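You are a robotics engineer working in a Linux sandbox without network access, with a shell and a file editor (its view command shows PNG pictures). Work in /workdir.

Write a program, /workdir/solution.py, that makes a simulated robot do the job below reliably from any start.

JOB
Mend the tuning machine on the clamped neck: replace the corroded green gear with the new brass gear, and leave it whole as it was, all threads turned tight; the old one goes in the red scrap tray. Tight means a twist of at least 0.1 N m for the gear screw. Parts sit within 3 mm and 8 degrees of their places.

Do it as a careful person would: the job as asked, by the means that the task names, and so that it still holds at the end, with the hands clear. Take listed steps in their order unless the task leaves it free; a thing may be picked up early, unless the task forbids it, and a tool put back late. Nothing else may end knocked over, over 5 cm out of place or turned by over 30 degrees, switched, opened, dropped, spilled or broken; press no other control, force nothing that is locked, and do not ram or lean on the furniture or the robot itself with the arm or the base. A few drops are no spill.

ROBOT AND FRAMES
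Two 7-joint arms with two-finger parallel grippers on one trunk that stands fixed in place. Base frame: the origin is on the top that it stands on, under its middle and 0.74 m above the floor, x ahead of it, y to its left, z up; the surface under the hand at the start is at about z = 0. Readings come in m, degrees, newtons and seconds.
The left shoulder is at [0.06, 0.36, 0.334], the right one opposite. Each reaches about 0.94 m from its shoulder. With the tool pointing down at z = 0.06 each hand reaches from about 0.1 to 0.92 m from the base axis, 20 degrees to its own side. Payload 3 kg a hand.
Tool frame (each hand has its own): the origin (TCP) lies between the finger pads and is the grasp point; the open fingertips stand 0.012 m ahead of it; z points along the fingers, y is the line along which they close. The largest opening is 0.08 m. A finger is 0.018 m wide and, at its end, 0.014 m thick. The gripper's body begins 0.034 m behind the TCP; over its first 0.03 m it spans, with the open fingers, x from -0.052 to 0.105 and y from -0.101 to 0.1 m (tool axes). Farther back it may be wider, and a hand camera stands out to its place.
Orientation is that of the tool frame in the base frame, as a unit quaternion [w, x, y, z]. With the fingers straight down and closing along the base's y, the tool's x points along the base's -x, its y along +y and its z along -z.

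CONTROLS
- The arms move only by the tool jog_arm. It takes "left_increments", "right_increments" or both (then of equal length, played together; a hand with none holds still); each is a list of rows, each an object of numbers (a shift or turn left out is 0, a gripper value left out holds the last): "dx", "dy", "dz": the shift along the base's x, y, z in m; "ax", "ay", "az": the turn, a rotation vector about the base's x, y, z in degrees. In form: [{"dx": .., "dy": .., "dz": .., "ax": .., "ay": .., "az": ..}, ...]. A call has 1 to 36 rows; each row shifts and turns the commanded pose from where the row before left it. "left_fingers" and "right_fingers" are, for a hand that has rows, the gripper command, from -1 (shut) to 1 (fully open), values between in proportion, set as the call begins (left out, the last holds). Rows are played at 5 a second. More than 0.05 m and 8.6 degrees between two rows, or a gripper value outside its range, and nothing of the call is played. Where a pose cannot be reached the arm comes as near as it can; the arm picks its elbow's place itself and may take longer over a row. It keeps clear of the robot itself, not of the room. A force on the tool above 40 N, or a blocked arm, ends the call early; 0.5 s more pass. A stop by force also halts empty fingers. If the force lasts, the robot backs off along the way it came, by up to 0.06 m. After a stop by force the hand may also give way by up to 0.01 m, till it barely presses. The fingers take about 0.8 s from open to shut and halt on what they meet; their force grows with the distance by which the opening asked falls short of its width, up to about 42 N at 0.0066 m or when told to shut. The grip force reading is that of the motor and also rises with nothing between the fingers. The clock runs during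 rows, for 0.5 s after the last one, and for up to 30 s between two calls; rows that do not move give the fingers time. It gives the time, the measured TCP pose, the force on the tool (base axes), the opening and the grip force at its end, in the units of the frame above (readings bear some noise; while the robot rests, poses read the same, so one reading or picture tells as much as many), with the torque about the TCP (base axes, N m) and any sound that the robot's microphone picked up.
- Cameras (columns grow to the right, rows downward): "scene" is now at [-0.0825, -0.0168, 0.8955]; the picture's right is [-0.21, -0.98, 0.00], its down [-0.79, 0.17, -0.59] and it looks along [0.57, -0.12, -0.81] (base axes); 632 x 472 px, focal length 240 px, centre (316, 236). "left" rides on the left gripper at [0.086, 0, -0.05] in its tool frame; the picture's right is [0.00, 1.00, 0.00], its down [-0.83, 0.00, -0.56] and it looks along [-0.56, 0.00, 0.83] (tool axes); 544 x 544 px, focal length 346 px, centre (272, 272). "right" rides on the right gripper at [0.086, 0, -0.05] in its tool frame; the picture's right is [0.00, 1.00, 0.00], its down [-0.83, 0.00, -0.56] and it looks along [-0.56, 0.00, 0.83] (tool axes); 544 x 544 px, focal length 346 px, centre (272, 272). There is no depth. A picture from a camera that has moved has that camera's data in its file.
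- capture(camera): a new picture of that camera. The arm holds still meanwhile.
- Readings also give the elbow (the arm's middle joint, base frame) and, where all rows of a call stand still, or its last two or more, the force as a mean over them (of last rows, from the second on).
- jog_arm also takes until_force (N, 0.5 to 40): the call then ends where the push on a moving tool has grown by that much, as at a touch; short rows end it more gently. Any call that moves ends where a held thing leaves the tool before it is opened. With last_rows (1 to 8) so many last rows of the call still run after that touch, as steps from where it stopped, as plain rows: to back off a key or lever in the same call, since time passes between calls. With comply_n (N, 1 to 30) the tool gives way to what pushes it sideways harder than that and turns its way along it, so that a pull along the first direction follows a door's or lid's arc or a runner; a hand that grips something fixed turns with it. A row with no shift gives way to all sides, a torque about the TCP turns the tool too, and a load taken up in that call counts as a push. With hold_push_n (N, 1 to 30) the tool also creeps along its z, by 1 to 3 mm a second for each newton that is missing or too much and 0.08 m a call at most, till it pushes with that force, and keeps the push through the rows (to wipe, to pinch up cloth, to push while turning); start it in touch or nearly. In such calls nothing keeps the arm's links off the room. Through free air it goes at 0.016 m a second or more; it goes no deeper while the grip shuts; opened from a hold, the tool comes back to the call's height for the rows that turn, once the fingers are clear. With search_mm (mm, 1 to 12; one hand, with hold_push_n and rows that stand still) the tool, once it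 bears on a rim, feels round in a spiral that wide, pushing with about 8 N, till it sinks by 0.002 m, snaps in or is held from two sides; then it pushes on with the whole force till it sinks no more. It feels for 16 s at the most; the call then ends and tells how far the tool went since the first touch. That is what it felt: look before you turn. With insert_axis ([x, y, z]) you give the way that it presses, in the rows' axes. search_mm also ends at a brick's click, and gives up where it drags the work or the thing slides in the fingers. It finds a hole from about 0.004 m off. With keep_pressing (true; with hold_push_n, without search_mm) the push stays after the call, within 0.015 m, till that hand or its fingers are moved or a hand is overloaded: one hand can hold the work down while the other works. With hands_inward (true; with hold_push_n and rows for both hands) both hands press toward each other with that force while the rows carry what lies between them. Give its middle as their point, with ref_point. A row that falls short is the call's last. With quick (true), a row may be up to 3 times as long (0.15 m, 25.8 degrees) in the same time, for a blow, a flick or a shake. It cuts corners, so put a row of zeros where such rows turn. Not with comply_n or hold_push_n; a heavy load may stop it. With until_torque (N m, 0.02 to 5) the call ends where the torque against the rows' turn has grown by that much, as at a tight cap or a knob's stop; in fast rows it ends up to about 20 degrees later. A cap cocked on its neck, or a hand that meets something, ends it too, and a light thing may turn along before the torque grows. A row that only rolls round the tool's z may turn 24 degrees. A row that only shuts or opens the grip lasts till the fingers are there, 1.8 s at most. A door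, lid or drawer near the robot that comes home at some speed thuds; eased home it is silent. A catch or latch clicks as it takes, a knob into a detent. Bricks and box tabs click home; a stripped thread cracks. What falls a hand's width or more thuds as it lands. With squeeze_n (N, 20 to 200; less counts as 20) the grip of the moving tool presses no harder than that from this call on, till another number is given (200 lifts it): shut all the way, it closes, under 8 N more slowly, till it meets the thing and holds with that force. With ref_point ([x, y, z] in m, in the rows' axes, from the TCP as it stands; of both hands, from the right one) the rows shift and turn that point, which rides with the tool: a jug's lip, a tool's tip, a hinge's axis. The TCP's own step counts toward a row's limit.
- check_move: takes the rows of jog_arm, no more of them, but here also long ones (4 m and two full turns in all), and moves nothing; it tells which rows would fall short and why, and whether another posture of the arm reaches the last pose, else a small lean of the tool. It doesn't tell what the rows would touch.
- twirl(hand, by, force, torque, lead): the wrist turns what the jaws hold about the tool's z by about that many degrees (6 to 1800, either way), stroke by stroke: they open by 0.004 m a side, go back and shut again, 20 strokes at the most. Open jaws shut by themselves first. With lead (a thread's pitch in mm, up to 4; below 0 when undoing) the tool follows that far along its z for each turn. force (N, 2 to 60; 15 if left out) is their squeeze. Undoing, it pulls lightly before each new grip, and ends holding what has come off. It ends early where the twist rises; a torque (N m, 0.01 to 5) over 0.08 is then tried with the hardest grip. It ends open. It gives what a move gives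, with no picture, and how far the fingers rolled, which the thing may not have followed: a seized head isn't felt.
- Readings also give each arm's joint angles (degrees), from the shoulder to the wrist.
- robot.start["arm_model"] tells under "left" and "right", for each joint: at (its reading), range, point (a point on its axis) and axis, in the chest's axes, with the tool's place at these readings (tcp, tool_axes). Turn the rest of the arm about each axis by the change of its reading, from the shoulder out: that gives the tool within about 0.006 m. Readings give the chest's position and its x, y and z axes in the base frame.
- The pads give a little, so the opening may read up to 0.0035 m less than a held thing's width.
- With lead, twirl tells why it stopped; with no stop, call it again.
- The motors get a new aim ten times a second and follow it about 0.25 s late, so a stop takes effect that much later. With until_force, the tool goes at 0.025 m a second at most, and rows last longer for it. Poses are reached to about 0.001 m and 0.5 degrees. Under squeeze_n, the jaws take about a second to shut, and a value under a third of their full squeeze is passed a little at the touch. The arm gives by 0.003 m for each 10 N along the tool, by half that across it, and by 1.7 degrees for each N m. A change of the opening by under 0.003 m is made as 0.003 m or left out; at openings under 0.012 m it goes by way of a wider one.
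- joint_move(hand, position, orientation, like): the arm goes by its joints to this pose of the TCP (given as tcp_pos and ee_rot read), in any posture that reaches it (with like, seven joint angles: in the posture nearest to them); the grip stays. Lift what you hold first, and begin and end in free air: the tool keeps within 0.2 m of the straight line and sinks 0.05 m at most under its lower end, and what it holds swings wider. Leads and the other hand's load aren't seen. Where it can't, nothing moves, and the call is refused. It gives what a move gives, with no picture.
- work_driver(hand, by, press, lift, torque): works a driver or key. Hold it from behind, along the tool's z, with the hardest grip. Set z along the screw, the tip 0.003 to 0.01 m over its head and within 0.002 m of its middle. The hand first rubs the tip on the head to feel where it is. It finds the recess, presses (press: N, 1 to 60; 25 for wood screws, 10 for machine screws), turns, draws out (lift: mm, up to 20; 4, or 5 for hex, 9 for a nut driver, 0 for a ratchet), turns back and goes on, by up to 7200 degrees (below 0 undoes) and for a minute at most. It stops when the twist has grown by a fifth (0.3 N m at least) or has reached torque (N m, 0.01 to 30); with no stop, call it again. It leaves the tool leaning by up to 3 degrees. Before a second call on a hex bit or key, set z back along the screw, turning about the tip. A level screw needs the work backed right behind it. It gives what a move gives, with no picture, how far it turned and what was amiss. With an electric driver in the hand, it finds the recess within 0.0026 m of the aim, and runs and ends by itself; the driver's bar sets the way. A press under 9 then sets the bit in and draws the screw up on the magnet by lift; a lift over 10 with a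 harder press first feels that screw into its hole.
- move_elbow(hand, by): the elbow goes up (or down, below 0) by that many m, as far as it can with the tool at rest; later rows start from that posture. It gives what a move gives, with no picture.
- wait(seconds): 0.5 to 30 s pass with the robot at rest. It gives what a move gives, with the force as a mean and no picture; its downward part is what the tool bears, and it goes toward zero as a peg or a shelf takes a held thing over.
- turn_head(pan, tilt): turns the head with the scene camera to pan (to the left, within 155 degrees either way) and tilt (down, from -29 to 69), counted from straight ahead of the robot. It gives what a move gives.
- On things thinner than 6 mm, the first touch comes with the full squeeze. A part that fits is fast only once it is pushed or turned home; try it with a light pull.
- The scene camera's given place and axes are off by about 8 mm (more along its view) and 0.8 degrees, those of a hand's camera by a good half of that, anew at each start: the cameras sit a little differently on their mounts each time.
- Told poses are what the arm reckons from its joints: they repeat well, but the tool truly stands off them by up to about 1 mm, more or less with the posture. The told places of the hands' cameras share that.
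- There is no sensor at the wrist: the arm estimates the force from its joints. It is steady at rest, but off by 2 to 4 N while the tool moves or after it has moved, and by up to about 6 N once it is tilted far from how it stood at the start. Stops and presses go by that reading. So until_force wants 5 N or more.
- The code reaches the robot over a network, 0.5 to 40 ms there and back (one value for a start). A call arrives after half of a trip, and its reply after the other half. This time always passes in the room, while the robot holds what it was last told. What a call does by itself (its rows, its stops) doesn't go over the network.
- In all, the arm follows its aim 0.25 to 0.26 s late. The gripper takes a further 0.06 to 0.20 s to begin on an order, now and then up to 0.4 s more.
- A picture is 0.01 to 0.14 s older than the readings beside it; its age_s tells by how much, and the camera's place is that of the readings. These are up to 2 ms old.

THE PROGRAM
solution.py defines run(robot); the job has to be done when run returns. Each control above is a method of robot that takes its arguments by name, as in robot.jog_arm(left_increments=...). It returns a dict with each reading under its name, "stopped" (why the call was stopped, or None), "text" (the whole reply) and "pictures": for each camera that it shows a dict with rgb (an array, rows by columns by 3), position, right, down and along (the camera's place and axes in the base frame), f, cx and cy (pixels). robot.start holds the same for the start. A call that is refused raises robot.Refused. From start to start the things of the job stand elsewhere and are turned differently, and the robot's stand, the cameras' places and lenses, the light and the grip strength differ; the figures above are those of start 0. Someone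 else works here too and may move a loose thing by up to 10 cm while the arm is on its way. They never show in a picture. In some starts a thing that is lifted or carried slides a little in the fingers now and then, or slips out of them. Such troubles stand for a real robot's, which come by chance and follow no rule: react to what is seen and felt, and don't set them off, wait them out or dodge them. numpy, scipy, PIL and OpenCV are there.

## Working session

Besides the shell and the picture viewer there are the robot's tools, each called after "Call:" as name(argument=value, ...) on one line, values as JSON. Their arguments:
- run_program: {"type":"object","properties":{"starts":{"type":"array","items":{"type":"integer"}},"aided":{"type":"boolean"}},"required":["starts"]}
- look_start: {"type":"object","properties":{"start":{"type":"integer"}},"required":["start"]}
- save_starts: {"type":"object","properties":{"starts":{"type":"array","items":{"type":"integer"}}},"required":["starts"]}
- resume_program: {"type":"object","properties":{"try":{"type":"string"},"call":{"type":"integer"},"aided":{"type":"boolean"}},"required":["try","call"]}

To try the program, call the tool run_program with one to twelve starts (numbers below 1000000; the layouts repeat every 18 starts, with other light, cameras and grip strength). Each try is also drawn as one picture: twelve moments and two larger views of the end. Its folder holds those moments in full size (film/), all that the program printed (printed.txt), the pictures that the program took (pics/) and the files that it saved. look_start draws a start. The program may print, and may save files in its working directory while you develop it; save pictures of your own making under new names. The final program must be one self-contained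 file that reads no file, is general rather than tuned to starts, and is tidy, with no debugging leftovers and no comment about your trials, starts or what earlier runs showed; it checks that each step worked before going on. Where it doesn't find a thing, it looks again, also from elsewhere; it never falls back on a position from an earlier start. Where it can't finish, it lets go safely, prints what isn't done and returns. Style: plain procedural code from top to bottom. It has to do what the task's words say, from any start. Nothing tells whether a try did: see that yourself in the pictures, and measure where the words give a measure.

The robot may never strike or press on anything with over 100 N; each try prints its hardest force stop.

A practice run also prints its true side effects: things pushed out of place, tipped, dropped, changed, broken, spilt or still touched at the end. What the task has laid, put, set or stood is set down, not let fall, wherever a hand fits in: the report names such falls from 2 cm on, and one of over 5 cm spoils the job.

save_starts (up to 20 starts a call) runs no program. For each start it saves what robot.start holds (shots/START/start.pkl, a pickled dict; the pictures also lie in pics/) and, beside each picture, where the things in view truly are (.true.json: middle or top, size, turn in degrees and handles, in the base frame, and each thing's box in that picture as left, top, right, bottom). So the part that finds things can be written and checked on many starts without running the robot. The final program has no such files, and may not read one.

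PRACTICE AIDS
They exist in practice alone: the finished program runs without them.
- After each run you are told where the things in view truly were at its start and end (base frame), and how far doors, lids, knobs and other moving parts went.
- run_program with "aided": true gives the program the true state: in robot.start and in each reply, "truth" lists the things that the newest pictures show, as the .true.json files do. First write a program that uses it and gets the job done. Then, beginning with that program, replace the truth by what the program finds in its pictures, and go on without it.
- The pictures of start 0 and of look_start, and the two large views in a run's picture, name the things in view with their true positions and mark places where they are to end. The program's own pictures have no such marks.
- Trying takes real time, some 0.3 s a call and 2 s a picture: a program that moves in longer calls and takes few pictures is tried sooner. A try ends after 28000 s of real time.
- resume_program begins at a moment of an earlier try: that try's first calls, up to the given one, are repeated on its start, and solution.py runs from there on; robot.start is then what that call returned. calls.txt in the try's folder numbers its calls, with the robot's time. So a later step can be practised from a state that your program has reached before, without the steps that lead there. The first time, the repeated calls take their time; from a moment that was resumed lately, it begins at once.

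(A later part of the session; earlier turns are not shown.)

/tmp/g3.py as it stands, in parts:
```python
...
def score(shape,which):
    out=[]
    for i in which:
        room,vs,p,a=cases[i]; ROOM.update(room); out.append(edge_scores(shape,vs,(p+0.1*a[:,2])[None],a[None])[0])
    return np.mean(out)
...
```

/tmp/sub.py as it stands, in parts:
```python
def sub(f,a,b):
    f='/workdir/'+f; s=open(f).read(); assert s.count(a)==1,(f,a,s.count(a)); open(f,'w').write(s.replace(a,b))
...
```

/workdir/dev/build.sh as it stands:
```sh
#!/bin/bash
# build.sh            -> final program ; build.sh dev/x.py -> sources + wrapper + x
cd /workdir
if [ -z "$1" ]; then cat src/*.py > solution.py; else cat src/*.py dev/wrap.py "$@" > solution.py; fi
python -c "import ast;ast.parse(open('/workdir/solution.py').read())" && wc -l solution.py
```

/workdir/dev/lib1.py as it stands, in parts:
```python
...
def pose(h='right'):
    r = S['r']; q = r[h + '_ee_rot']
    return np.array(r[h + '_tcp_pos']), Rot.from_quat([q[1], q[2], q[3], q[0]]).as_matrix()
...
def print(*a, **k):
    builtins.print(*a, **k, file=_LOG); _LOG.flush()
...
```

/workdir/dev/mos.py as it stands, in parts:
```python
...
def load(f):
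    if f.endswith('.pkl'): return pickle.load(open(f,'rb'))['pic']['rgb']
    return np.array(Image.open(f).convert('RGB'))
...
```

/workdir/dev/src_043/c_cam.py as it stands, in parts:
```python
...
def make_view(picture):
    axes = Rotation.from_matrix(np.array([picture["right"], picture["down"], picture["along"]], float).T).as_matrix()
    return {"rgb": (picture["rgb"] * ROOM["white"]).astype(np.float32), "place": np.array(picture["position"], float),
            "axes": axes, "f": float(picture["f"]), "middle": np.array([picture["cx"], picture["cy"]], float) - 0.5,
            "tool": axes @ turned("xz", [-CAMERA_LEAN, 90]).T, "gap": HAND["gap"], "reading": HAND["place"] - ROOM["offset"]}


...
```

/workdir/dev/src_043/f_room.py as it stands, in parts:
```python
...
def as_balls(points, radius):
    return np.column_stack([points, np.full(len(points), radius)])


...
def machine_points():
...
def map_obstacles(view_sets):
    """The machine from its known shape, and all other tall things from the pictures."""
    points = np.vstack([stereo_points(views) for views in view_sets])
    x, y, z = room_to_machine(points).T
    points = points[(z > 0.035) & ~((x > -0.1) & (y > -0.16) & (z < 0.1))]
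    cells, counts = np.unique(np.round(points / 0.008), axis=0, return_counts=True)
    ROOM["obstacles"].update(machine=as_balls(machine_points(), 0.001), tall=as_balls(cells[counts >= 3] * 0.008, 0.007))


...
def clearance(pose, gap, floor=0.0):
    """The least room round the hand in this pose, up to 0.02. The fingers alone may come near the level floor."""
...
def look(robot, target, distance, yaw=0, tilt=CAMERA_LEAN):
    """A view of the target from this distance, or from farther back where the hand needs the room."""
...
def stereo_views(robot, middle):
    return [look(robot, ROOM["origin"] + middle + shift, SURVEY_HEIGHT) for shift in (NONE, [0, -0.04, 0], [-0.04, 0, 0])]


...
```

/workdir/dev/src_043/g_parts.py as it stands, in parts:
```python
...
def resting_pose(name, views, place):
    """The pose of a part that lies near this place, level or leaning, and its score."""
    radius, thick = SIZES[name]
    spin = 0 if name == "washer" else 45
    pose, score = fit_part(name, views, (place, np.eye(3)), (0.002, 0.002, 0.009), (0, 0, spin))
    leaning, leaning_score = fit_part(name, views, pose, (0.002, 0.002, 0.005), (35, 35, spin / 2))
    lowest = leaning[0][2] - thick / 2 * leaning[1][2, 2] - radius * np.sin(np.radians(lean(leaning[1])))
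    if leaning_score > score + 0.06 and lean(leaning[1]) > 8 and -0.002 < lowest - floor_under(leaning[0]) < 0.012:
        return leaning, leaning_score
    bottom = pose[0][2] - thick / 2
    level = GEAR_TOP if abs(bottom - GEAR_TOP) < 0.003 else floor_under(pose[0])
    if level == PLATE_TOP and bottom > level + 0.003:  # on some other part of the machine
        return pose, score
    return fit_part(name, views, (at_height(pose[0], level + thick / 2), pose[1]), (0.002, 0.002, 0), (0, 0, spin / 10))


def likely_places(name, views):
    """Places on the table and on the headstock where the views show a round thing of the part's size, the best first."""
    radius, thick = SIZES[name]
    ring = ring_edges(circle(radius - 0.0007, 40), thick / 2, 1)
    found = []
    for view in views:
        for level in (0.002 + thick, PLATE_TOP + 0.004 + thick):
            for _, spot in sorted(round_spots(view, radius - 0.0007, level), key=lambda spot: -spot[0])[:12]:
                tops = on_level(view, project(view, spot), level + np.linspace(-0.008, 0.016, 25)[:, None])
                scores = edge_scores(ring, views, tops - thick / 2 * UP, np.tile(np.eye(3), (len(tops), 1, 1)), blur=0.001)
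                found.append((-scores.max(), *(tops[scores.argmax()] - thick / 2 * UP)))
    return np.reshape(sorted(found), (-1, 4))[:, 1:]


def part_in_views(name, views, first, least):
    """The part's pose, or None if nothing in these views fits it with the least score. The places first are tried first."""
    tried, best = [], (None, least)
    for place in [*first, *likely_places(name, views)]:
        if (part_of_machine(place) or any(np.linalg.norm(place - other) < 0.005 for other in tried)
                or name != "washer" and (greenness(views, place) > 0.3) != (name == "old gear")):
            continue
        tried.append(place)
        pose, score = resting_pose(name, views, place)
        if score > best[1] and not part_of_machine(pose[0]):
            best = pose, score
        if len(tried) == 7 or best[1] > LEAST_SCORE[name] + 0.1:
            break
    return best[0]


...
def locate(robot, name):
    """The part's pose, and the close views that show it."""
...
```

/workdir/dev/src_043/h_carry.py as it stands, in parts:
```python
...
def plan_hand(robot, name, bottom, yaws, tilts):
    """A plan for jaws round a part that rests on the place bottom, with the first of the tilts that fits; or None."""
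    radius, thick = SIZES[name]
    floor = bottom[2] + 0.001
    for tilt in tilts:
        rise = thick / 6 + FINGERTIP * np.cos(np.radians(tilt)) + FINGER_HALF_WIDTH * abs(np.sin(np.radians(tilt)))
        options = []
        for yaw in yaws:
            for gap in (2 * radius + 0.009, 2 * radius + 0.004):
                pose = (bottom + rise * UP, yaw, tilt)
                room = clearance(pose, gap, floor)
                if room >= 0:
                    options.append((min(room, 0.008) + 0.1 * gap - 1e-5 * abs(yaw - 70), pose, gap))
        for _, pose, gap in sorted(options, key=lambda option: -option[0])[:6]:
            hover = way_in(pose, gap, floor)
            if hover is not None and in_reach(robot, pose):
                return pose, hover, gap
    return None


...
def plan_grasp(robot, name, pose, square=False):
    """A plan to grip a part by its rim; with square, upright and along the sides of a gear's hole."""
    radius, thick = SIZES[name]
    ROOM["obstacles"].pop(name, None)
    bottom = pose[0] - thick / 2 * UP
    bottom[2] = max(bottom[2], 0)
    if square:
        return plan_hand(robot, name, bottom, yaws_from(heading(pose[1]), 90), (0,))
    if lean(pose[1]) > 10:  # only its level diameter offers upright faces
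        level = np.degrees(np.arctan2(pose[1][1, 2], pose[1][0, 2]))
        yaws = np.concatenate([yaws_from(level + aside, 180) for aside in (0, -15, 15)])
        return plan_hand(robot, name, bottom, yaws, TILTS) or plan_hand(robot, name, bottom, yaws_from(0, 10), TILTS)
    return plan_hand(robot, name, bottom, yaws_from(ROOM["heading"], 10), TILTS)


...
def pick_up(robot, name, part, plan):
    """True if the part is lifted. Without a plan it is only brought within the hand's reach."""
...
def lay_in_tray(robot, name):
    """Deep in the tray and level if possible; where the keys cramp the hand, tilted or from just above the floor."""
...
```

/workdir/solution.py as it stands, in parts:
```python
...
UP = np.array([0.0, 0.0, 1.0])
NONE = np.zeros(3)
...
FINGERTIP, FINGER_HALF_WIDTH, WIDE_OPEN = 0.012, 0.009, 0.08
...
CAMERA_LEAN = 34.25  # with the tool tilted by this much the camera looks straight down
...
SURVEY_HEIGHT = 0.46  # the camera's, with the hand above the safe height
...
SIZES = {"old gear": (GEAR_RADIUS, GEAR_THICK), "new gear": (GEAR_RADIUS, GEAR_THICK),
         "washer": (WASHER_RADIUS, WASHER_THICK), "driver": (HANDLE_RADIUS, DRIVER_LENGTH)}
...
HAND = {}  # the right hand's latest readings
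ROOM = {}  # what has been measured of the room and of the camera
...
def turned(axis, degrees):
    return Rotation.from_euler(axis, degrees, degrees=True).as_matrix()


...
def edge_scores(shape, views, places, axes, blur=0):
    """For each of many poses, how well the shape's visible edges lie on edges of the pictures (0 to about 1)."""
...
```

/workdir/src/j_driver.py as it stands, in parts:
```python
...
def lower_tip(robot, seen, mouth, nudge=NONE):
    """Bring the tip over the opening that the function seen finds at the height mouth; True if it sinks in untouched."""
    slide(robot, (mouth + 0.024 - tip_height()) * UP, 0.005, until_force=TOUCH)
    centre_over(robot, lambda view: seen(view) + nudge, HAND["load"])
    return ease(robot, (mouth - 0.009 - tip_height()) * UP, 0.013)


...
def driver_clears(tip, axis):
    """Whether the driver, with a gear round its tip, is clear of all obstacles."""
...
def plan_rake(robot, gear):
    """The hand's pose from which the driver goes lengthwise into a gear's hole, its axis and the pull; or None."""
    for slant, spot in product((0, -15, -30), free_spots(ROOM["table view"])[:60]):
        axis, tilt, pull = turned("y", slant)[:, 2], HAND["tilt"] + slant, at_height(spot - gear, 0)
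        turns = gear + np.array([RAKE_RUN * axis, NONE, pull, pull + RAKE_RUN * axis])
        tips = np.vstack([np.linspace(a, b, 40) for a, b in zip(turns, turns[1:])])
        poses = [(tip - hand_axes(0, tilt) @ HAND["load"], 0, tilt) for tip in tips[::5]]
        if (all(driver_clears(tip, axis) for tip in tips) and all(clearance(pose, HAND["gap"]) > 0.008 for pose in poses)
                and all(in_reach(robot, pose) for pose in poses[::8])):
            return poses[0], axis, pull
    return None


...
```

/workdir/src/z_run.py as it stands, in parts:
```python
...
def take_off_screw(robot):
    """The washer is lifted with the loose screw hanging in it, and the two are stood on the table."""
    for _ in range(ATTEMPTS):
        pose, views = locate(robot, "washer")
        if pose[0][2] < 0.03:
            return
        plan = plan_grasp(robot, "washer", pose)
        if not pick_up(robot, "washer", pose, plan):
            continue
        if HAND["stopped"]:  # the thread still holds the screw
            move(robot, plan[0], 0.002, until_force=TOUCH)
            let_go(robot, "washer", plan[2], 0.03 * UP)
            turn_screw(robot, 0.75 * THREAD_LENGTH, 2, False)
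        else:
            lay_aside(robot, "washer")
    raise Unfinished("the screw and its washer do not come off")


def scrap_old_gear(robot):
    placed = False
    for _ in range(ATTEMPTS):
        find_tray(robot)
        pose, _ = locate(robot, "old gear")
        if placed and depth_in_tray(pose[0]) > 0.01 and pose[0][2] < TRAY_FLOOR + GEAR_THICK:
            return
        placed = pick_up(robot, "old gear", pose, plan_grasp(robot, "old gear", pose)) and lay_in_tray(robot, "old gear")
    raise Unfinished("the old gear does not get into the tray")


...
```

```bash
cd /workdir && dev/build.sh && python - <<'EOF'
import ast,re,collections
s=open('solution.py').read(); t=ast.parse(s)
names=[]
for n in t.body:
    if isinstance(n,(ast.FunctionDef,ast.ClassDef)): names.append(n.name)
    elif isinstance(n,ast.Assign):
        for x in n.targets:
            names+= [y.id for y in ast.walk(x) if isinstance(y,ast.Name)]
    elif isinstance(n,(ast.Import,ast.ImportFrom)): names+=[a.asname or a.name for a in n.names]
used=collections.Counter(x.id for x in ast.walk(t) if isinstance(x,ast.Name) and isinstance(x.ctx,ast.Load))
print('unused',[n for n in names if not used[n]])
print('dups',[n for n,c in collections.Counter(names).items() if c>1])
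for f in t.body:
    if isinstance(f,ast.FunctionDef):
        st={x.id for x in ast.walk(f) if isinstance(x,ast.Name) and isinstance(x.ctx,ast.Store)}|{a.arg for a in f.args.args}
        ld={x.id for x in ast.walk(f) if isinstance(x,ast.Name) and isinstance(x.ctx,ast.Load)}
        if st-ld-{'_'}: print(f.name,'unused locals',st-ld-{'_'})
        if st&set(names): print(f.name,'shadows',st&set(names))
print([(i+1,len(l)) for i,l in enumerate(s.splitlines()) if len(l)>120])
print([s[:m.start()].count('\n') for m in re.finditer(r'\n\n\n\n',s)])
print([ (s[:m.start()].count('\n'), m.group(0)[:6]) for m in re.finditer(r'[^\n]\n\n# ---',s)])
EOF
```

```text
1453 solution.py
unused ['run']
dups []
plan_hand shadows {'rise'}
plan_grasp unused locals {'radius'}
take_off_screw unused locals {'views'}
[(218, 125), (613, 121), (696, 122), (787, 121), (795, 123), (801, 124), (1218, 121), (1275, 121), (1354, 121)]
[]
[(1296, ')\n\n# -')]
```

```bash
cd /workdir && python - <<'EOF'
import sys; sys.path.insert(0,'dev')
from sub import sub
sub('src/c_cam.py','''            "tool": axes @ turned("xz", [-CAMERA_LEAN, 90]).T, "gap": HAND["gap"], "reading": HAND["place"] - ROOM["offset"]}''',
'''            "tool": axes @ turned("xz", [-CAMERA_LEAN, 90]).T, "gap": HAND["gap"],
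            "reading": HAND["place"] - ROOM["offset"]}''')
sub('src/f_room.py','''    ROOM["obstacles"].update(machine=as_balls(machine_points(), 0.001), tall=as_balls(cells[counts >= 3] * 0.008, 0.007))''',
'''    ROOM["obstacles"].update(machine=as_balls(machine_points(), 0.001),
                             tall=as_balls(cells[counts >= 3] * 0.008, 0.007))''')
sub('src/f_room.py','''    return [look(robot, ROOM["origin"] + middle + shift, SURVEY_HEIGHT) for shift in (NONE, [0, -0.04, 0], [-0.04, 0, 0])]''',
'''    return [look(robot, ROOM["origin"] + middle + shift, SURVEY_HEIGHT)
            for shift in (NONE, [0, -0.04, 0], [-0.04, 0, 0])]''')
sub('src/g_parts.py','''"""Places on the table and on the headstock where the views show a round thing of the part's size, the best first."""''',
'''"""Places on the table or the headstock where the views show a round thing of the part's size, the best first."""''')
sub('src/g_parts.py','''                scores = edge_scores(ring, views, tops - thick / 2 * UP, np.tile(np.eye(3), (len(tops), 1, 1)), blur=0.001)
                found.append((-scores.max(), *(tops[scores.argmax()] - thick / 2 * UP)))''',
'''                middles = tops - thick / 2 * UP
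                scores = edge_scores(ring, views, middles, np.tile(np.eye(3), (len(tops), 1, 1)), blur=0.001)
                found.append((-scores.max(), *middles[scores.argmax()]))''')
sub('src/g_parts.py','''"""The part's pose, or None if nothing in these views fits it with the least score. The places first are tried first."""''',
'''"""The part's pose, or None if nothing in these views fits it with the least score. Hints are tried first."""''')
sub('src/g_parts.py','def part_in_views(name, views, first, least):','def part_in_views(name, views, hints, least):')
sub('src/g_parts.py','for place in [*first, *likely_places','for place in [*hints, *likely_places')
sub('src/j_driver.py','''"""Bring the tip over the opening that the function seen finds at the height mouth; True if it sinks in untouched."""''',
'''"""Bring the tip over the opening that the function seen finds at the height mouth; True if it sinks in freely."""''')
sub('src/j_driver.py','''        if (all(driver_clears(tip, axis) for tip in tips) and all(clearance(pose, HAND["gap"]) > 0.008 for pose in poses)
''','''        if (all(driver_clears(tip, axis) for tip in tips)
                and all(clearance(pose, HAND["gap"]) > 0.008 for pose in poses)
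''')
sub('src/z_run.py','''        placed = pick_up(robot, "old gear", pose, plan_grasp(robot, "old gear", pose)) and lay_in_tray(robot, "old gear")''',
'''        plan = plan_grasp(robot, "old gear", pose)
        placed = pick_up(robot, "old gear", pose, plan) and lay_in_tray(robot, "old gear")''')
sub('src/z_run.py','''        pose, views = locate(robot, "washer")
        if pose[0][2] < 0.03:''','''        pose, _ = locate(robot, "washer")
        if pose[0][2] < 0.03:''')
sub('src/h_carry.py','''        rise = thick / 6 + FINGERTIP''','''        height = thick / 6 + FINGERTIP''')
sub('src/h_carry.py','pose = (bottom + rise * UP, yaw, tilt)','pose = (bottom + height * UP, yaw, tilt)')
sub('src/h_carry.py','''    radius, thick = SIZES[name]
    ROOM["obstacles"].pop(name, None)
    bottom = pose[0] - thick / 2 * UP''','''    ROOM["obstacles"].pop(name, None)
    bottom = pose[0] - SIZES[name][1] / 2 * UP''')
import glob,re
for f in sorted(glob.glob('src/*.py')):
    s=open(f).read().strip('\n')+'\n'
    s=re.sub(r'(?m)^# -+ (.*)$', lambda m: '# '+(' '+m.group(1)).rjust(98,'-'), s)
    open(f,'w').write(s if 'a_head' in f else '\n\n'+s)
EOF
dev/build.sh && awk 'length>120' solution.py; grep -n "^# ---" solution.py; grep -n "#" solution.py | grep -v "^[0-9]*:#" | sed 's/.*#/#/' | head -40; cp solution.py dev/cand_049.py
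```

```text
1459 solution.py
123:# ---------------------------------------------------------------------------------- moving the hand
212:# --------------------------------------------------------------------------------------- the camera
355:# -------------------------------------------------------------------- fitting parts to the pictures
473:# -------------------------------------------------------------------------- measuring the headstock
559:# -------------------------------------------------------------------------- keeping clear of things
684:# ------------------------------------------------------------------------- surveying the work place
737:# -------------------------------------------------------------------------------- finding the parts
901:# ------------------------------------------------------------------------------ picking and placing
1072:# -------------------------------------------------------------------------------- turning the screw
1126:# -------------------------------------------------------------------------- working with the driver
1304:# ---------------------------------------------------------------------------------- the job's steps
# with the tool tilted by this much the camera looks straight down
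# well inside the wrist's limits
# the hand clears everything on the table from here up
# the camera's, with the hand above the safe height
# leaves room for a part in the jaws
# those tried where the hand is cramped
# newtons
# how far the fingertips reach down the side of the screw's head
# N m, as a mean of so many noisy readings; about twice what is asked
# the gear is left turned this far against the way in which the screw will drag it
# the driver comes from this far back when it has to fish for a gear
# without the driver, each of these draws the seated screw a little tighter
# a worse fit is not the part
# the least score of a part that is seen again where it was
# from the thread's mouth to the seat
# the radius is to the flats of the six-sided handle
# from the tip up to where it is held, and the hand's height with it
# the block in which the driver stands
# the headstock
# neck and clamp
# the worms
# their shafts
# the right hand's latest readings
# what has been measured of the room and of the camera
# about its middle; its edges are bevelled
# seen edge-on, a flat part would fit any straight line
# the best are kept and bred with each other
# on some other part of the machine
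# only its level diameter offers upright faces
# the reading in free air is not quite nought
# the arm's give now presses the tip into the recess
# under twist, the tip is jammed in the recess
# along a straight way the elbow may swing out; by the joints it cannot
# the thread still holds the screw
# no free place: it is left on whatever lies under it
```

Call:
run_program(starts=[85,86,87,88,89,90,91,92,93,94,95,96])

```text
start 85: the program ran to its end; ended at 668 s after 546 calls; force stops 0; side effects: none; picture: runs/049_start85/film.png
truly, at the start (base frame, m): new brass gear middle [0.525, -0.06, 0.004], turned -15.0 degrees; thick gear washer middle [0.629, -0.105, 0.072], turned 180.0 degrees; gear screw middle [0.629, -0.105, 0.071], turned -180.0 degrees; corroded green gear middle [0.629, -0.105, 0.066], turned 180.0 degrees; tray top [0.49, -0.176, 0.004], turned -92.0 degrees; leaflet middle [0.404, -0.384, 0.133], turned -178.0 degrees; red scrap tray middle [0.49, -0.176, 0.011], turned -92.0 degrees; green cross screwdriver middle [0.294, -0.196, 0.082], turned -180.0 degrees
truly, at the end (base frame, m): new brass gear middle [0.629, -0.105, 0.066], turned 91.0 degrees; thick gear washer middle [0.629, -0.105, 0.072], turned 91.0 degrees; gear screw middle [0.629, -0.105, 0.071], turned -14.0 degrees; corroded green gear middle [0.49, -0.176, 0.008], turned 120.0 degrees; tray top [0.49, -0.176, 0.004], turned -92.0 degrees; green cross screwdriver middle [0.293, -0.196, 0.082], turned 178.0 degrees; leaflet middle [0.404, -0.384, 0.133], turned -178.0 degrees; red scrap tray middle [0.49, -0.176, 0.011], turned -92.0 degrees
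The new gear is on, its screw is tight and the old gear lies in the tray.

start 86: the program ran to its end; ended at 622 s after 506 calls; force stops 0; side effects: none; picture: runs/049_start86/film.png
truly, at the start (base frame, m): new brass gear middle [0.473, -0.031, 0.004], turned -173.0 degrees; thick gear washer middle [0.629, -0.105, 0.072], turned 180.0 degrees; gear screw middle [0.629, -0.105, 0.071], turned -180.0 degrees; corroded green gear middle [0.629, -0.105, 0.066], turned 180.0 degrees; tray top [0.362, -0.08, 0.004], turned 180.0 degrees; leaflet middle [0.399, -0.354, 0.133], turned 179.0 degrees; green cross screwdriver middle [0.294, -0.196, 0.082], turned -180.0 degrees
truly, at the end (base frame, m): new brass gear middle [0.629, -0.105, 0.066], turned -89.0 degrees; thick gear washer middle [0.63, -0.105, 0.072], turned -166.0 degrees; gear screw middle [0.629, -0.105, 0.071], turned 99.0 degrees; corroded green gear middle [0.363, -0.08, 0.008], turned -141.0 degrees; tray top [0.362, -0.08, 0.004], turned -180.0 degrees; green cross screwdriver middle [0.295, -0.195, 0.082], turned 177.0 degrees; leaflet middle [0.399, -0.354, 0.133], turned 179.0 degrees; red scrap tray middle [0.362, -0.08, 0.011], turned -180.0 degrees
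The new gear is on, its screw is tight and the old gear lies in the tray.

start 87: the program ran to its end; ended at 652 s after 541 calls; force stops 0; side effects: none; picture: runs/049_start87/film.png
truly, at the start (base frame, m): new brass gear middle [0.509, -0.03, 0.004], turned -175.0 degrees; thick gear washer middle [0.629, -0.105, 0.072], turned 180.0 degrees; gear screw middle [0.629, -0.105, 0.071], turned -180.0 degrees; corroded green gear middle [0.629, -0.105, 0.066], turned 180.0 degrees; tray top [0.362, -0.08, 0.004], turned 180.0 degrees; leaflet middle [0.406, -0.404, 0.133], turned 172.0 degrees; green cross screwdriver middle [0.294, -0.196, 0.082], turned -180.0 degrees
truly, at the end (base frame, m): new brass gear middle [0.629, -0.105, 0.066], turned -91.0 degrees; thick gear washer middle [0.63, -0.104, 0.072], turned -170.0 degrees; gear screw middle [0.629, -0.105, 0.071], turned 82.0 degrees; corroded green gear middle [0.363, -0.081, 0.008], turned 180.0 degrees; tray top [0.362, -0.08, 0.004], turned -180.0 degrees; green cross screwdriver middle [0.293, -0.196, 0.082], turned -177.0 degrees; leaflet middle [0.406, -0.404, 0.133], turned 172.0 degrees; red scrap tray middle [0.362, -0.08, 0.011], turned -180.0 degrees
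The new gear is on, its screw is tight and the old gear lies in the tray.

start 88: the program ran to its end; ended at 612 s after 500 calls; force stops 0; side effects: none; picture: runs/049_start88/film.png
truly, at the start (base frame, m): new brass gear middle [0.486, -0.031, 0.004], turned 24.0 degrees; thick gear washer middle [0.629, -0.105, 0.072], turned 180.0 degrees; gear screw middle [0.629, -0.105, 0.071], turned -180.0 degrees; corroded green gear middle [0.629, -0.105, 0.066], turned 180.0 degrees; tray top [0.362, -0.08, 0.004], turned 180.0 degrees; leaflet middle [0.405, -0.367, 0.133], turned 173.0 degrees; green cross screwdriver middle [0.294, -0.196, 0.082], turned -180.0 degrees; red scrap tray middle [0.362, -0.08, 0.011], turned 180.0 degrees
truly, at the end (base frame, m): new brass gear middle [0.629, -0.105, 0.066], turned 1.0 degrees; thick gear washer middle [0.629, -0.106, 0.072], turned -166.0 degrees; gear screw middle [0.629, -0.105, 0.071], turned 93.0 degrees; corroded green gear middle [0.335, -0.071, 0.008], turned -179.0 degrees; tray top [0.362, -0.08, 0.004], turned 180.0 degrees; green cross screwdriver middle [0.294, -0.196, 0.082], turned 174.0 degrees; leaflet middle [0.405, -0.367, 0.133], turned 173.0 degrees; red scrap tray middle [0.362, -0.08, 0.011], turned 180.0 degrees
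The new gear is on, its screw is tight and the old gear lies in the tray.

start 89: the program ran to its end; ended at 630 s after 519 calls; force stops 0; side effects: none; picture: runs/049_start89/film.png
truly, at the start (base frame, m): new brass gear middle [0.422, -0.13, 0.004], turned 55.0 degrees; thick gear washer middle [0.629, -0.105, 0.072], turned 180.0 degrees; gear screw middle [0.629, -0.105, 0.071], turned -180.0 degrees; corroded green gear middle [0.629, -0.105, 0.066], turned 180.0 degrees; tray top [0.523, -0.031, 0.004], turned -70.0 degrees; leaflet middle [0.405, -0.405, 0.133], turned 173.0 degrees; red scrap tray middle [0.523, -0.031, 0.011], turned -70.0 degrees; green cross screwdriver middle [0.294, -0.196, 0.082], turned -180.0 degrees
truly, at the end (base frame, m): corroded green gear middle [0.505, -0.025, 0.008], turned 90.0 degrees; tray top [0.523, -0.031, 0.004], turned -70.0 degrees; green cross screwdriver middle [0.293, -0.196, 0.082], turned -175.0 degrees; leaflet middle [0.405, -0.405, 0.133], turned 173.0 degrees; red scrap tray middle [0.523, -0.031, 0.011], turned -70.0 degrees
The new gear is on, its screw is tight and the old gear lies in the tray.

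start 90: the program ran to its end; ended at 795 s after 631 calls; force stops 0; side effects: none; picture: runs/049_start90/film.png
truly, at the start (base frame, m): new brass gear middle [0.551, -0.192, 0.004], turned -3.0 degrees; thick gear washer middle [0.629, -0.205, 0.072], turned 180.0 degrees; gear screw middle [0.629, -0.205, 0.071], turned -180.0 degrees; corroded green gear middle [0.629, -0.205, 0.066], turned 180.0 degrees; tray top [0.401, -0.208, 0.004], turned -172.0 degrees; leaflet middle [0.409, -0.5, 0.133], turned -173.0 degrees; green cross screwdriver middle [0.294, -0.296, 0.082], turned -180.0 degrees; red scrap tray middle [0.401, -0.208, 0.011], turned -172.0 degrees
truly, at the end (base frame, m): new brass gear middle [0.629, -0.205, 0.066], turned 91.0 degrees; thick gear washer middle [0.629, -0.205, 0.072], turned -166.0 degrees; gear screw middle [0.629, -0.205, 0.071], turned 87.0 degrees; corroded green gear middle [0.402, -0.208, 0.008], turned 165.0 degrees; tray top [0.401, -0.208, 0.004], turned -172.0 degrees; green cross screwdriver middle [0.292, -0.295, 0.082], turned 179.0 degrees; leaflet middle [0.409, -0.5, 0.133], turned -173.0 degrees; red scrap tray middle [0.401, -0.208, 0.011], turned -172.0 degrees
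The new gear is on, its screw is tight and the old gear lies in the tray.

start 91: the program ran to its end; ended at 608 s after 495 calls; force stops 0; side effects: none; picture: runs/049_start91/film.png
truly, at the start (base frame, m): new brass gear middle [0.37, -0.051, 0.004], turned 5.0 degrees; thick gear washer middle [0.629, -0.105, 0.072], turned 180.0 degrees; gear screw middle [0.629, -0.105, 0.071], turned -180.0 degrees; corroded green gear middle [0.629, -0.105, 0.066], turned 180.0 degrees; tray top [0.453, -0.189, 0.004], turned -41.0 degrees; leaflet middle [0.396, -0.395, 0.133], turned 177.0 degrees; green cross screwdriver middle [0.294, -0.196, 0.082], turned -180.0 degrees; red scrap tray middle [0.453, -0.189, 0.011], turned -41.0 degrees
truly, at the end (base frame, m): thick gear washer middle [0.629, -0.105, 0.072], turned -165.0 degrees; gear screw middle [0.629, -0.105, 0.071], turned 78.0 degrees; corroded green gear middle [0.453, -0.188, 0.008], turned 105.0 degrees; tray top [0.453, -0.189, 0.004], turned -41.0 degrees; green cross screwdriver middle [0.293, -0.195, 0.082], turned 177.0 degrees; leaflet middle [0.396, -0.395, 0.133], turned 177.0 degrees; red scrap tray middle [0.453, -0.189, 0.011], turned -41.0 degrees
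The new gear is on, its screw is tight and the old gear lies in the tray.

start 92: the program ran to its end; ended at 681 s after 518 calls; force stops 0; side effects: none; picture: runs/049_start92/film.png
truly, at the start (base frame, m): new brass gear middle [0.412, -0.12, 0.004], turned -79.0 degrees; thick gear washer middle [0.629, -0.105, 0.072], turned 180.0 degrees; gear screw middle [0.629, -0.105, 0.071], turned 180.0 degrees; corroded green gear middle [0.629, -0.105, 0.066], turned 180.0 degrees; tray top [0.549, -0.138, 0.004], turned 63.0 degrees; leaflet middle [0.396, -0.371, 0.133], turned -178.0 degrees; green cross screwdriver middle [0.294, -0.196, 0.082], turned 180.0 degrees; red scrap tray middle [0.549, -0.138, 0.011], turned 63.0 degrees
truly, at the end (base frame, m): new brass gear middle [0.629, -0.105, 0.066], turned 179.0 degrees; thick gear washer middle [0.628, -0.105, 0.072], turned -166.0 degrees; gear screw middle [0.629, -0.105, 0.071], turned 78.0 degrees; corroded green gear middle [0.546, -0.144, 0.008], turned 105.0 degrees; tray top [0.549, -0.138, 0.004], turned 63.0 degrees; green cross screwdriver middle [0.295, -0.197, 0.082], turned -175.0 degrees; leaflet middle [0.396, -0.371, 0.133], turned -178.0 degrees; red scrap tray middle [0.549, -0.138, 0.011], turned 63.0 degrees
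The new gear is on, its screw is tight and the old gear lies in the tray.

start 93: the program ran to its end; ended at 668 s after 541 calls; force stops 0; side effects: none; picture: runs/049_start93/film.png
truly, at the start (base frame, m): new brass gear middle [0.527, -0.196, 0.004], turned 164.0 degrees; thick gear washer middle [0.629, -0.105, 0.072], turned 180.0 degrees; gear screw middle [0.629, -0.105, 0.071], turned -180.0 degrees; corroded green gear middle [0.629, -0.105, 0.066], turned 180.0 degrees; tray top [0.396, -0.074, 0.004], turned 155.0 degrees; leaflet middle [0.416, -0.4, 0.133], turned 179.0 degrees; green cross screwdriver middle [0.294, -0.196, 0.082], turned -180.0 degrees; red scrap tray middle [0.396, -0.074, 0.011], turned 155.0 degrees
truly, at the end (base frame, m): thick gear washer middle [0.63, -0.105, 0.072], turned -169.0 degrees; gear screw middle [0.629, -0.105, 0.071], turned 95.0 degrees; corroded green gear middle [0.397, -0.075, 0.008], turned -180.0 degrees; tray top [0.396, -0.074, 0.004], turned 155.0 degrees; green cross screwdriver middle [0.293, -0.196, 0.082], turned -177.0 degrees; leaflet middle [0.416, -0.4, 0.133], turned 179.0 degrees; red scrap tray middle [0.396, -0.074, 0.011], turned 155.0 degrees
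The new gear is on, its screw is tight and the old gear lies in the tray.

start 94: the program ran to its end; ended at 819 s after 701 calls; force stops 0; side effects: none; picture: runs/049_start94/film.png
truly, at the start (base frame, m): new brass gear middle [0.404, -0.166, 0.004], turned -76.0 degrees; thick gear washer middle [0.629, -0.105, 0.072], turned 180.0 degrees; gear screw middle [0.629, -0.105, 0.071], turned 180.0 degrees; corroded green gear middle [0.629, -0.105, 0.066], turned 180.0 degrees; tray top [0.518, -0.063, 0.004], turned -99.0 degrees; leaflet middle [0.396, -0.421, 0.133], turned 177.0 degrees; green cross screwdriver middle [0.294, -0.196, 0.082], turned 180.0 degrees; red scrap tray middle [0.518, -0.063, 0.011], turned -99.0 degrees
truly, at the end (base frame, m): thick gear washer middle [0.629, -0.106, 0.072], turned 163.0 degrees; gear screw middle [0.629, -0.105, 0.071], turned 24.0 degrees; corroded green gear middle [0.501, -0.063, 0.008], turned 75.0 degrees; tray top [0.518, -0.063, 0.004], turned -99.0 degrees; green cross screwdriver middle [0.293, -0.197, 0.082], turned -180.0 degrees; leaflet middle [0.396, -0.421, 0.133], turned 177.0 degrees; red scrap tray middle [0.518, -0.063, 0.011], turned -99.0 degrees
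The new gear is on, its screw is tight and the old gear lies in the tray.

start 95: the program ran to its end; ended at 633 s after 506 calls; force stops 0; side effects: none; picture: runs/049_start95/film.png
truly, at the start (base frame, m): new brass gear middle [0.46, -0.129, 0.004], turned -46.0 degrees; thick gear washer middle [0.629, -0.105, 0.072], turned 180.0 degrees; gear screw middle [0.629, -0.105, 0.071], turned -180.0 degrees; corroded green gear middle [0.629, -0.105, 0.066], turned 180.0 degrees; tray top [0.498, -0.03, 0.004], turned -4.0 degrees; leaflet middle [0.394, -0.39, 0.133], turned 175.0 degrees; green cross screwdriver middle [0.294, -0.196, 0.082], turned -180.0 degrees; red scrap tray middle [0.498, -0.03, 0.011], turned -4.0 degrees
truly, at the end (base frame, m): thick gear washer middle [0.629, -0.106, 0.072], turned 169.0 degrees; corroded green gear middle [0.498, -0.032, 0.008], turned 45.0 degrees; tray top [0.498, -0.03, 0.004], turned -4.0 degrees; green cross screwdriver middle [0.293, -0.196, 0.082], turned -177.0 degrees; leaflet middle [0.394, -0.39, 0.133], turned 175.0 degrees; red scrap tray middle [0.498, -0.03, 0.011], turned -4.0 degrees
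The new gear is on, its screw is tight and the old gear lies in the tray.

start 96: the program ran to its end; ended at 692 s after 546 calls; force stops 0; side effects: none; picture: runs/049_start96/film.png
truly, at the start (base frame, m): new brass gear middle [0.505, -0.35, 0.004], turned -76.0 degrees; thick gear washer middle [0.579, -0.255, 0.072], turned 180.0 degrees; gear screw middle [0.579, -0.255, 0.071], turned -180.0 degrees; corroded green gear middle [0.579, -0.255, 0.066], turned 180.0 degrees; tray top [0.502, -0.21, 0.004], turned -56.0 degrees; leaflet middle [0.349, -0.589, 0.133], turned 174.0 degrees; green cross screwdriver middle [0.244, -0.346, 0.082], turned -180.0 degrees; red scrap tray middle [0.502, -0.21, 0.011], turned -56.0 degrees
truly, at the end (base frame, m): thick gear washer middle [0.579, -0.256, 0.072], turned -172.0 degrees; gear screw middle [0.579, -0.255, 0.071], turned 68.0 degrees; corroded green gear middle [0.485, -0.206, 0.008], turned 90.0 degrees; tray top [0.501, -0.211, 0.004], turned -56.0 degrees; green cross screwdriver middle [0.242, -0.346, 0.082], turned 180.0 degrees; leaflet middle [0.349, -0.589, 0.133], turned 174.0 degrees; red scrap tray middle [0.501, -0.211, 0.011], turned -56.0 degrees
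The new gear is on, its screw is tight and the old gear lies in the tray.
```

```bash
cd /workdir && ls runs/049_start89/film runs/049_start89/pics | head -30; ls runs/049_start89/pics | tail -4; cat runs/049_start89/pics/$(ls runs/049_start89/pics | grep json | tail -1) | head -c 600; echo; for s in 85 86 87 88 89 90 91 92 93 94 95 96; do echo $s $(grep -c joint_move runs/049_start$s/calls.txt) $(grep -c capture runs/049_start$s/calls.txt); done; python -c "
from PIL import Image
print(Image.open('runs/049_start89/film.png').size)"
```

```text
runs/049_start89/film:
00_0s.png
01_27s.png
02_54s.png
03_91s.png
04_119s.png
05_154s.png
06_192s.png
07_239s.png
08_299s.png
09_416s.png
10_514s.png
11_630s.png

runs/049_start89/pics:
000_left.json
000_left.png
000_right.json
000_right.png
000_scene.json
000_scene.png
008_right.json
008_right.png
011_right.json
011_right.png
015_right.json
015_right.png
018_right.json
018_right.png
022_right.json
561_right.json
561_right.png
564_right.json
564_right.png
{"position": [0.2879, -0.2276, 0.3123], "right": [0.0071, 1.0, -0.0039], "down": [1.0, -0.0072, -0.001], "along": [-0.0011, -0.0039, -1.0], "f": 346.1, "cx": 272.0, "cy": 272.0, "age_s": 0.021}
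85 1 94
86 1 91
87 1 95
88 1 88
89 1 90
90 2 114
91 1 86
92 1 88
93 1 96
94 1 116
95 1 85
96 1 92
(1280, 1000)
```

View /workdir/runs/049_start89/film.png

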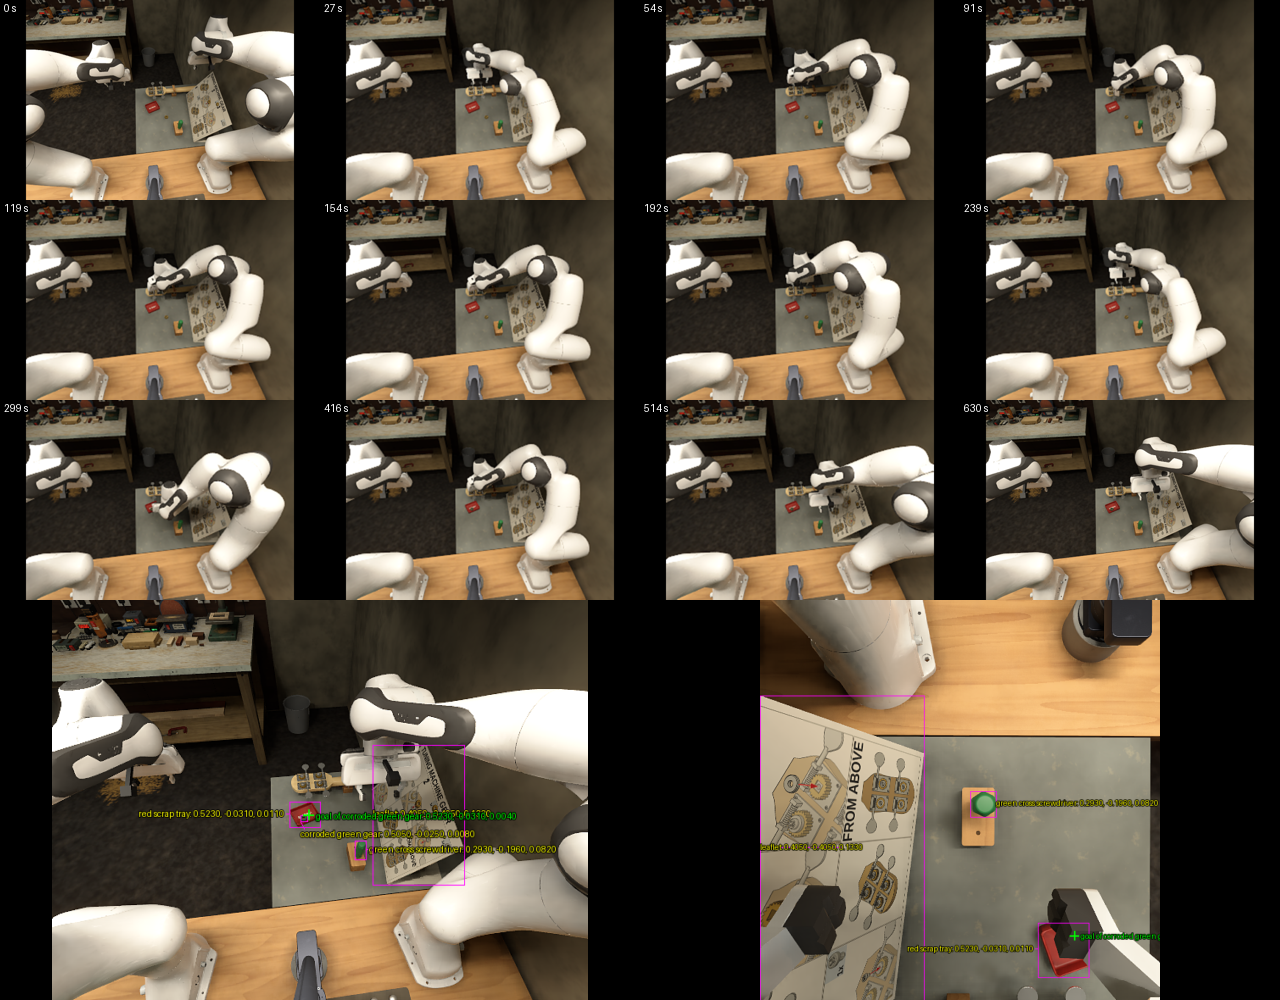

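```bash
cd /workdir && cat > dev/post.py <<'EOF'
import sys,glob,json,numpy as np,cv2
from PIL import Image, ImageDraw
run=sys.argv[1]; dirs=sorted(glob.glob(f'/workdir/runs/{run}_start*'), key=lambda d:int(d.split('start')[-1]))
def post(s):
    l=s%18; return np.array({0:(0.629,-0.205),6:(0.579,-0.255),7:(0.629,-0.055),9:(0.629,-0.055),11:(0.629,-0.055)}.get(l,(0.629,-0.105))+(0.072,))
tiles=[]
for d in dirs:
    s=int(d.split('start')[-1]); G=post(s); close=[]; wide=[]
    for f in sorted(glob.glob(d+'/pics/*_right.json'), key=lambda f:int(f.split('/')[-1].split('_')[0])):
        j=json.load(open(f)); v=G-j['position']; z=v@j['along']
        if z<0.02: continue
        u=np.array([v@j['right'],v@j['down']])/z*j['f']+[j['cx'],j['cy']]
        if not (20<u[0]<524 and 20<u[1]<524): continue
        if abs(z-0.16)<0.03 and abs(j['right'][1])>0.98 and abs(j['along'][2])<0.9: close.append((f,u,z,j['f']))
        elif z>0.25: wide.append((f,u,z,j['f']))
    col=[]
    for f,u,z,fo in (close[-1],wide[-1]):
        r=0.026*fo/z; im=Image.open(f[:-4]+'png').convert('RGB').crop(tuple(np.round([u[0]-r,u[1]-r,u[0]+r,u[1]+r]))).resize((200,200),Image.BICUBIC)
        ImageDraw.Draw(im).text((2,2),f"{s} #{f.split('/')[-1][:3]}",fill=(255,255,0)); col.append(np.array(im))
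    tiles.append(np.hstack(col))
while len(tiles)%3: tiles.append(tiles[0]*0)
Image.fromarray(np.vstack([np.hstack(tiles[i:i+3]) for i in range(0,len(tiles),3)])).save(f'/workdir/pics/post{run}.png')
EOF
python dev/post.py 049
```

```text
(no output)
```

View /workdir/pics/post049.png

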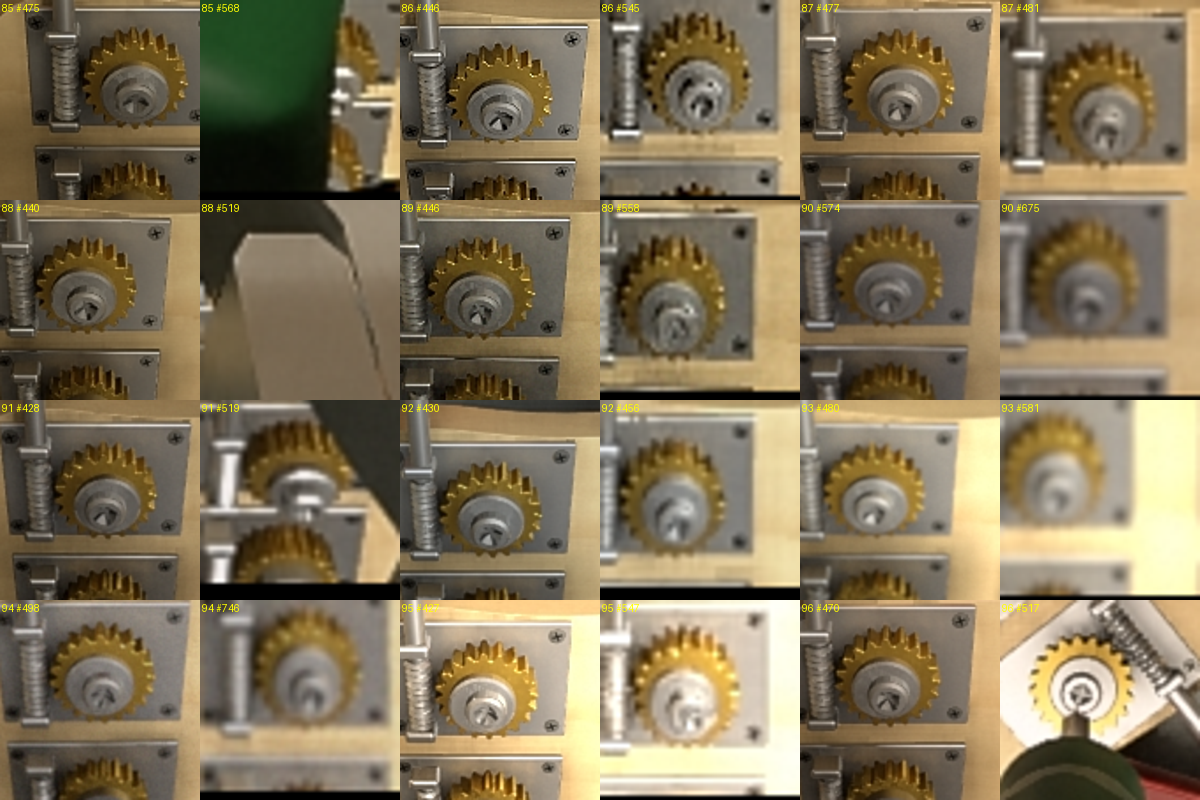

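```bash
cd /workdir && cat > dev/strip.py <<'EOF'
import sys,glob,numpy as np
from PIL import Image, ImageDraw
d,lo,hi=sys.argv[1],int(sys.argv[2]),int(sys.argv[3]); step=int(sys.argv[4]) if len(sys.argv)>4 else 1
fs=[f for f in sorted(glob.glob(f'/workdir/runs/{d}/pics/*_right.png')) if lo<=int(f.split('/')[-1].split('_')[0])<=hi][::step]
n=8; w=160; im=Image.new('RGB',(n*w,w*((len(fs)+n-1)//n)))
for k,f in enumerate(fs):
    t=Image.open(f).convert('RGB').resize((w,w),Image.LANCZOS); ImageDraw.Draw(t).text((2,2),f.split('/')[-1][:3],fill=(255,255,0)); im.paste(t,(k%n*w,k//n*w))
im.save(f'/workdir/pics/strip_{d}.png'); print(len(fs))
EOF
python dev/strip.py 049_start94 498 800; python dev/strip.py 049_start90 240 800
```

```text
33
71
```

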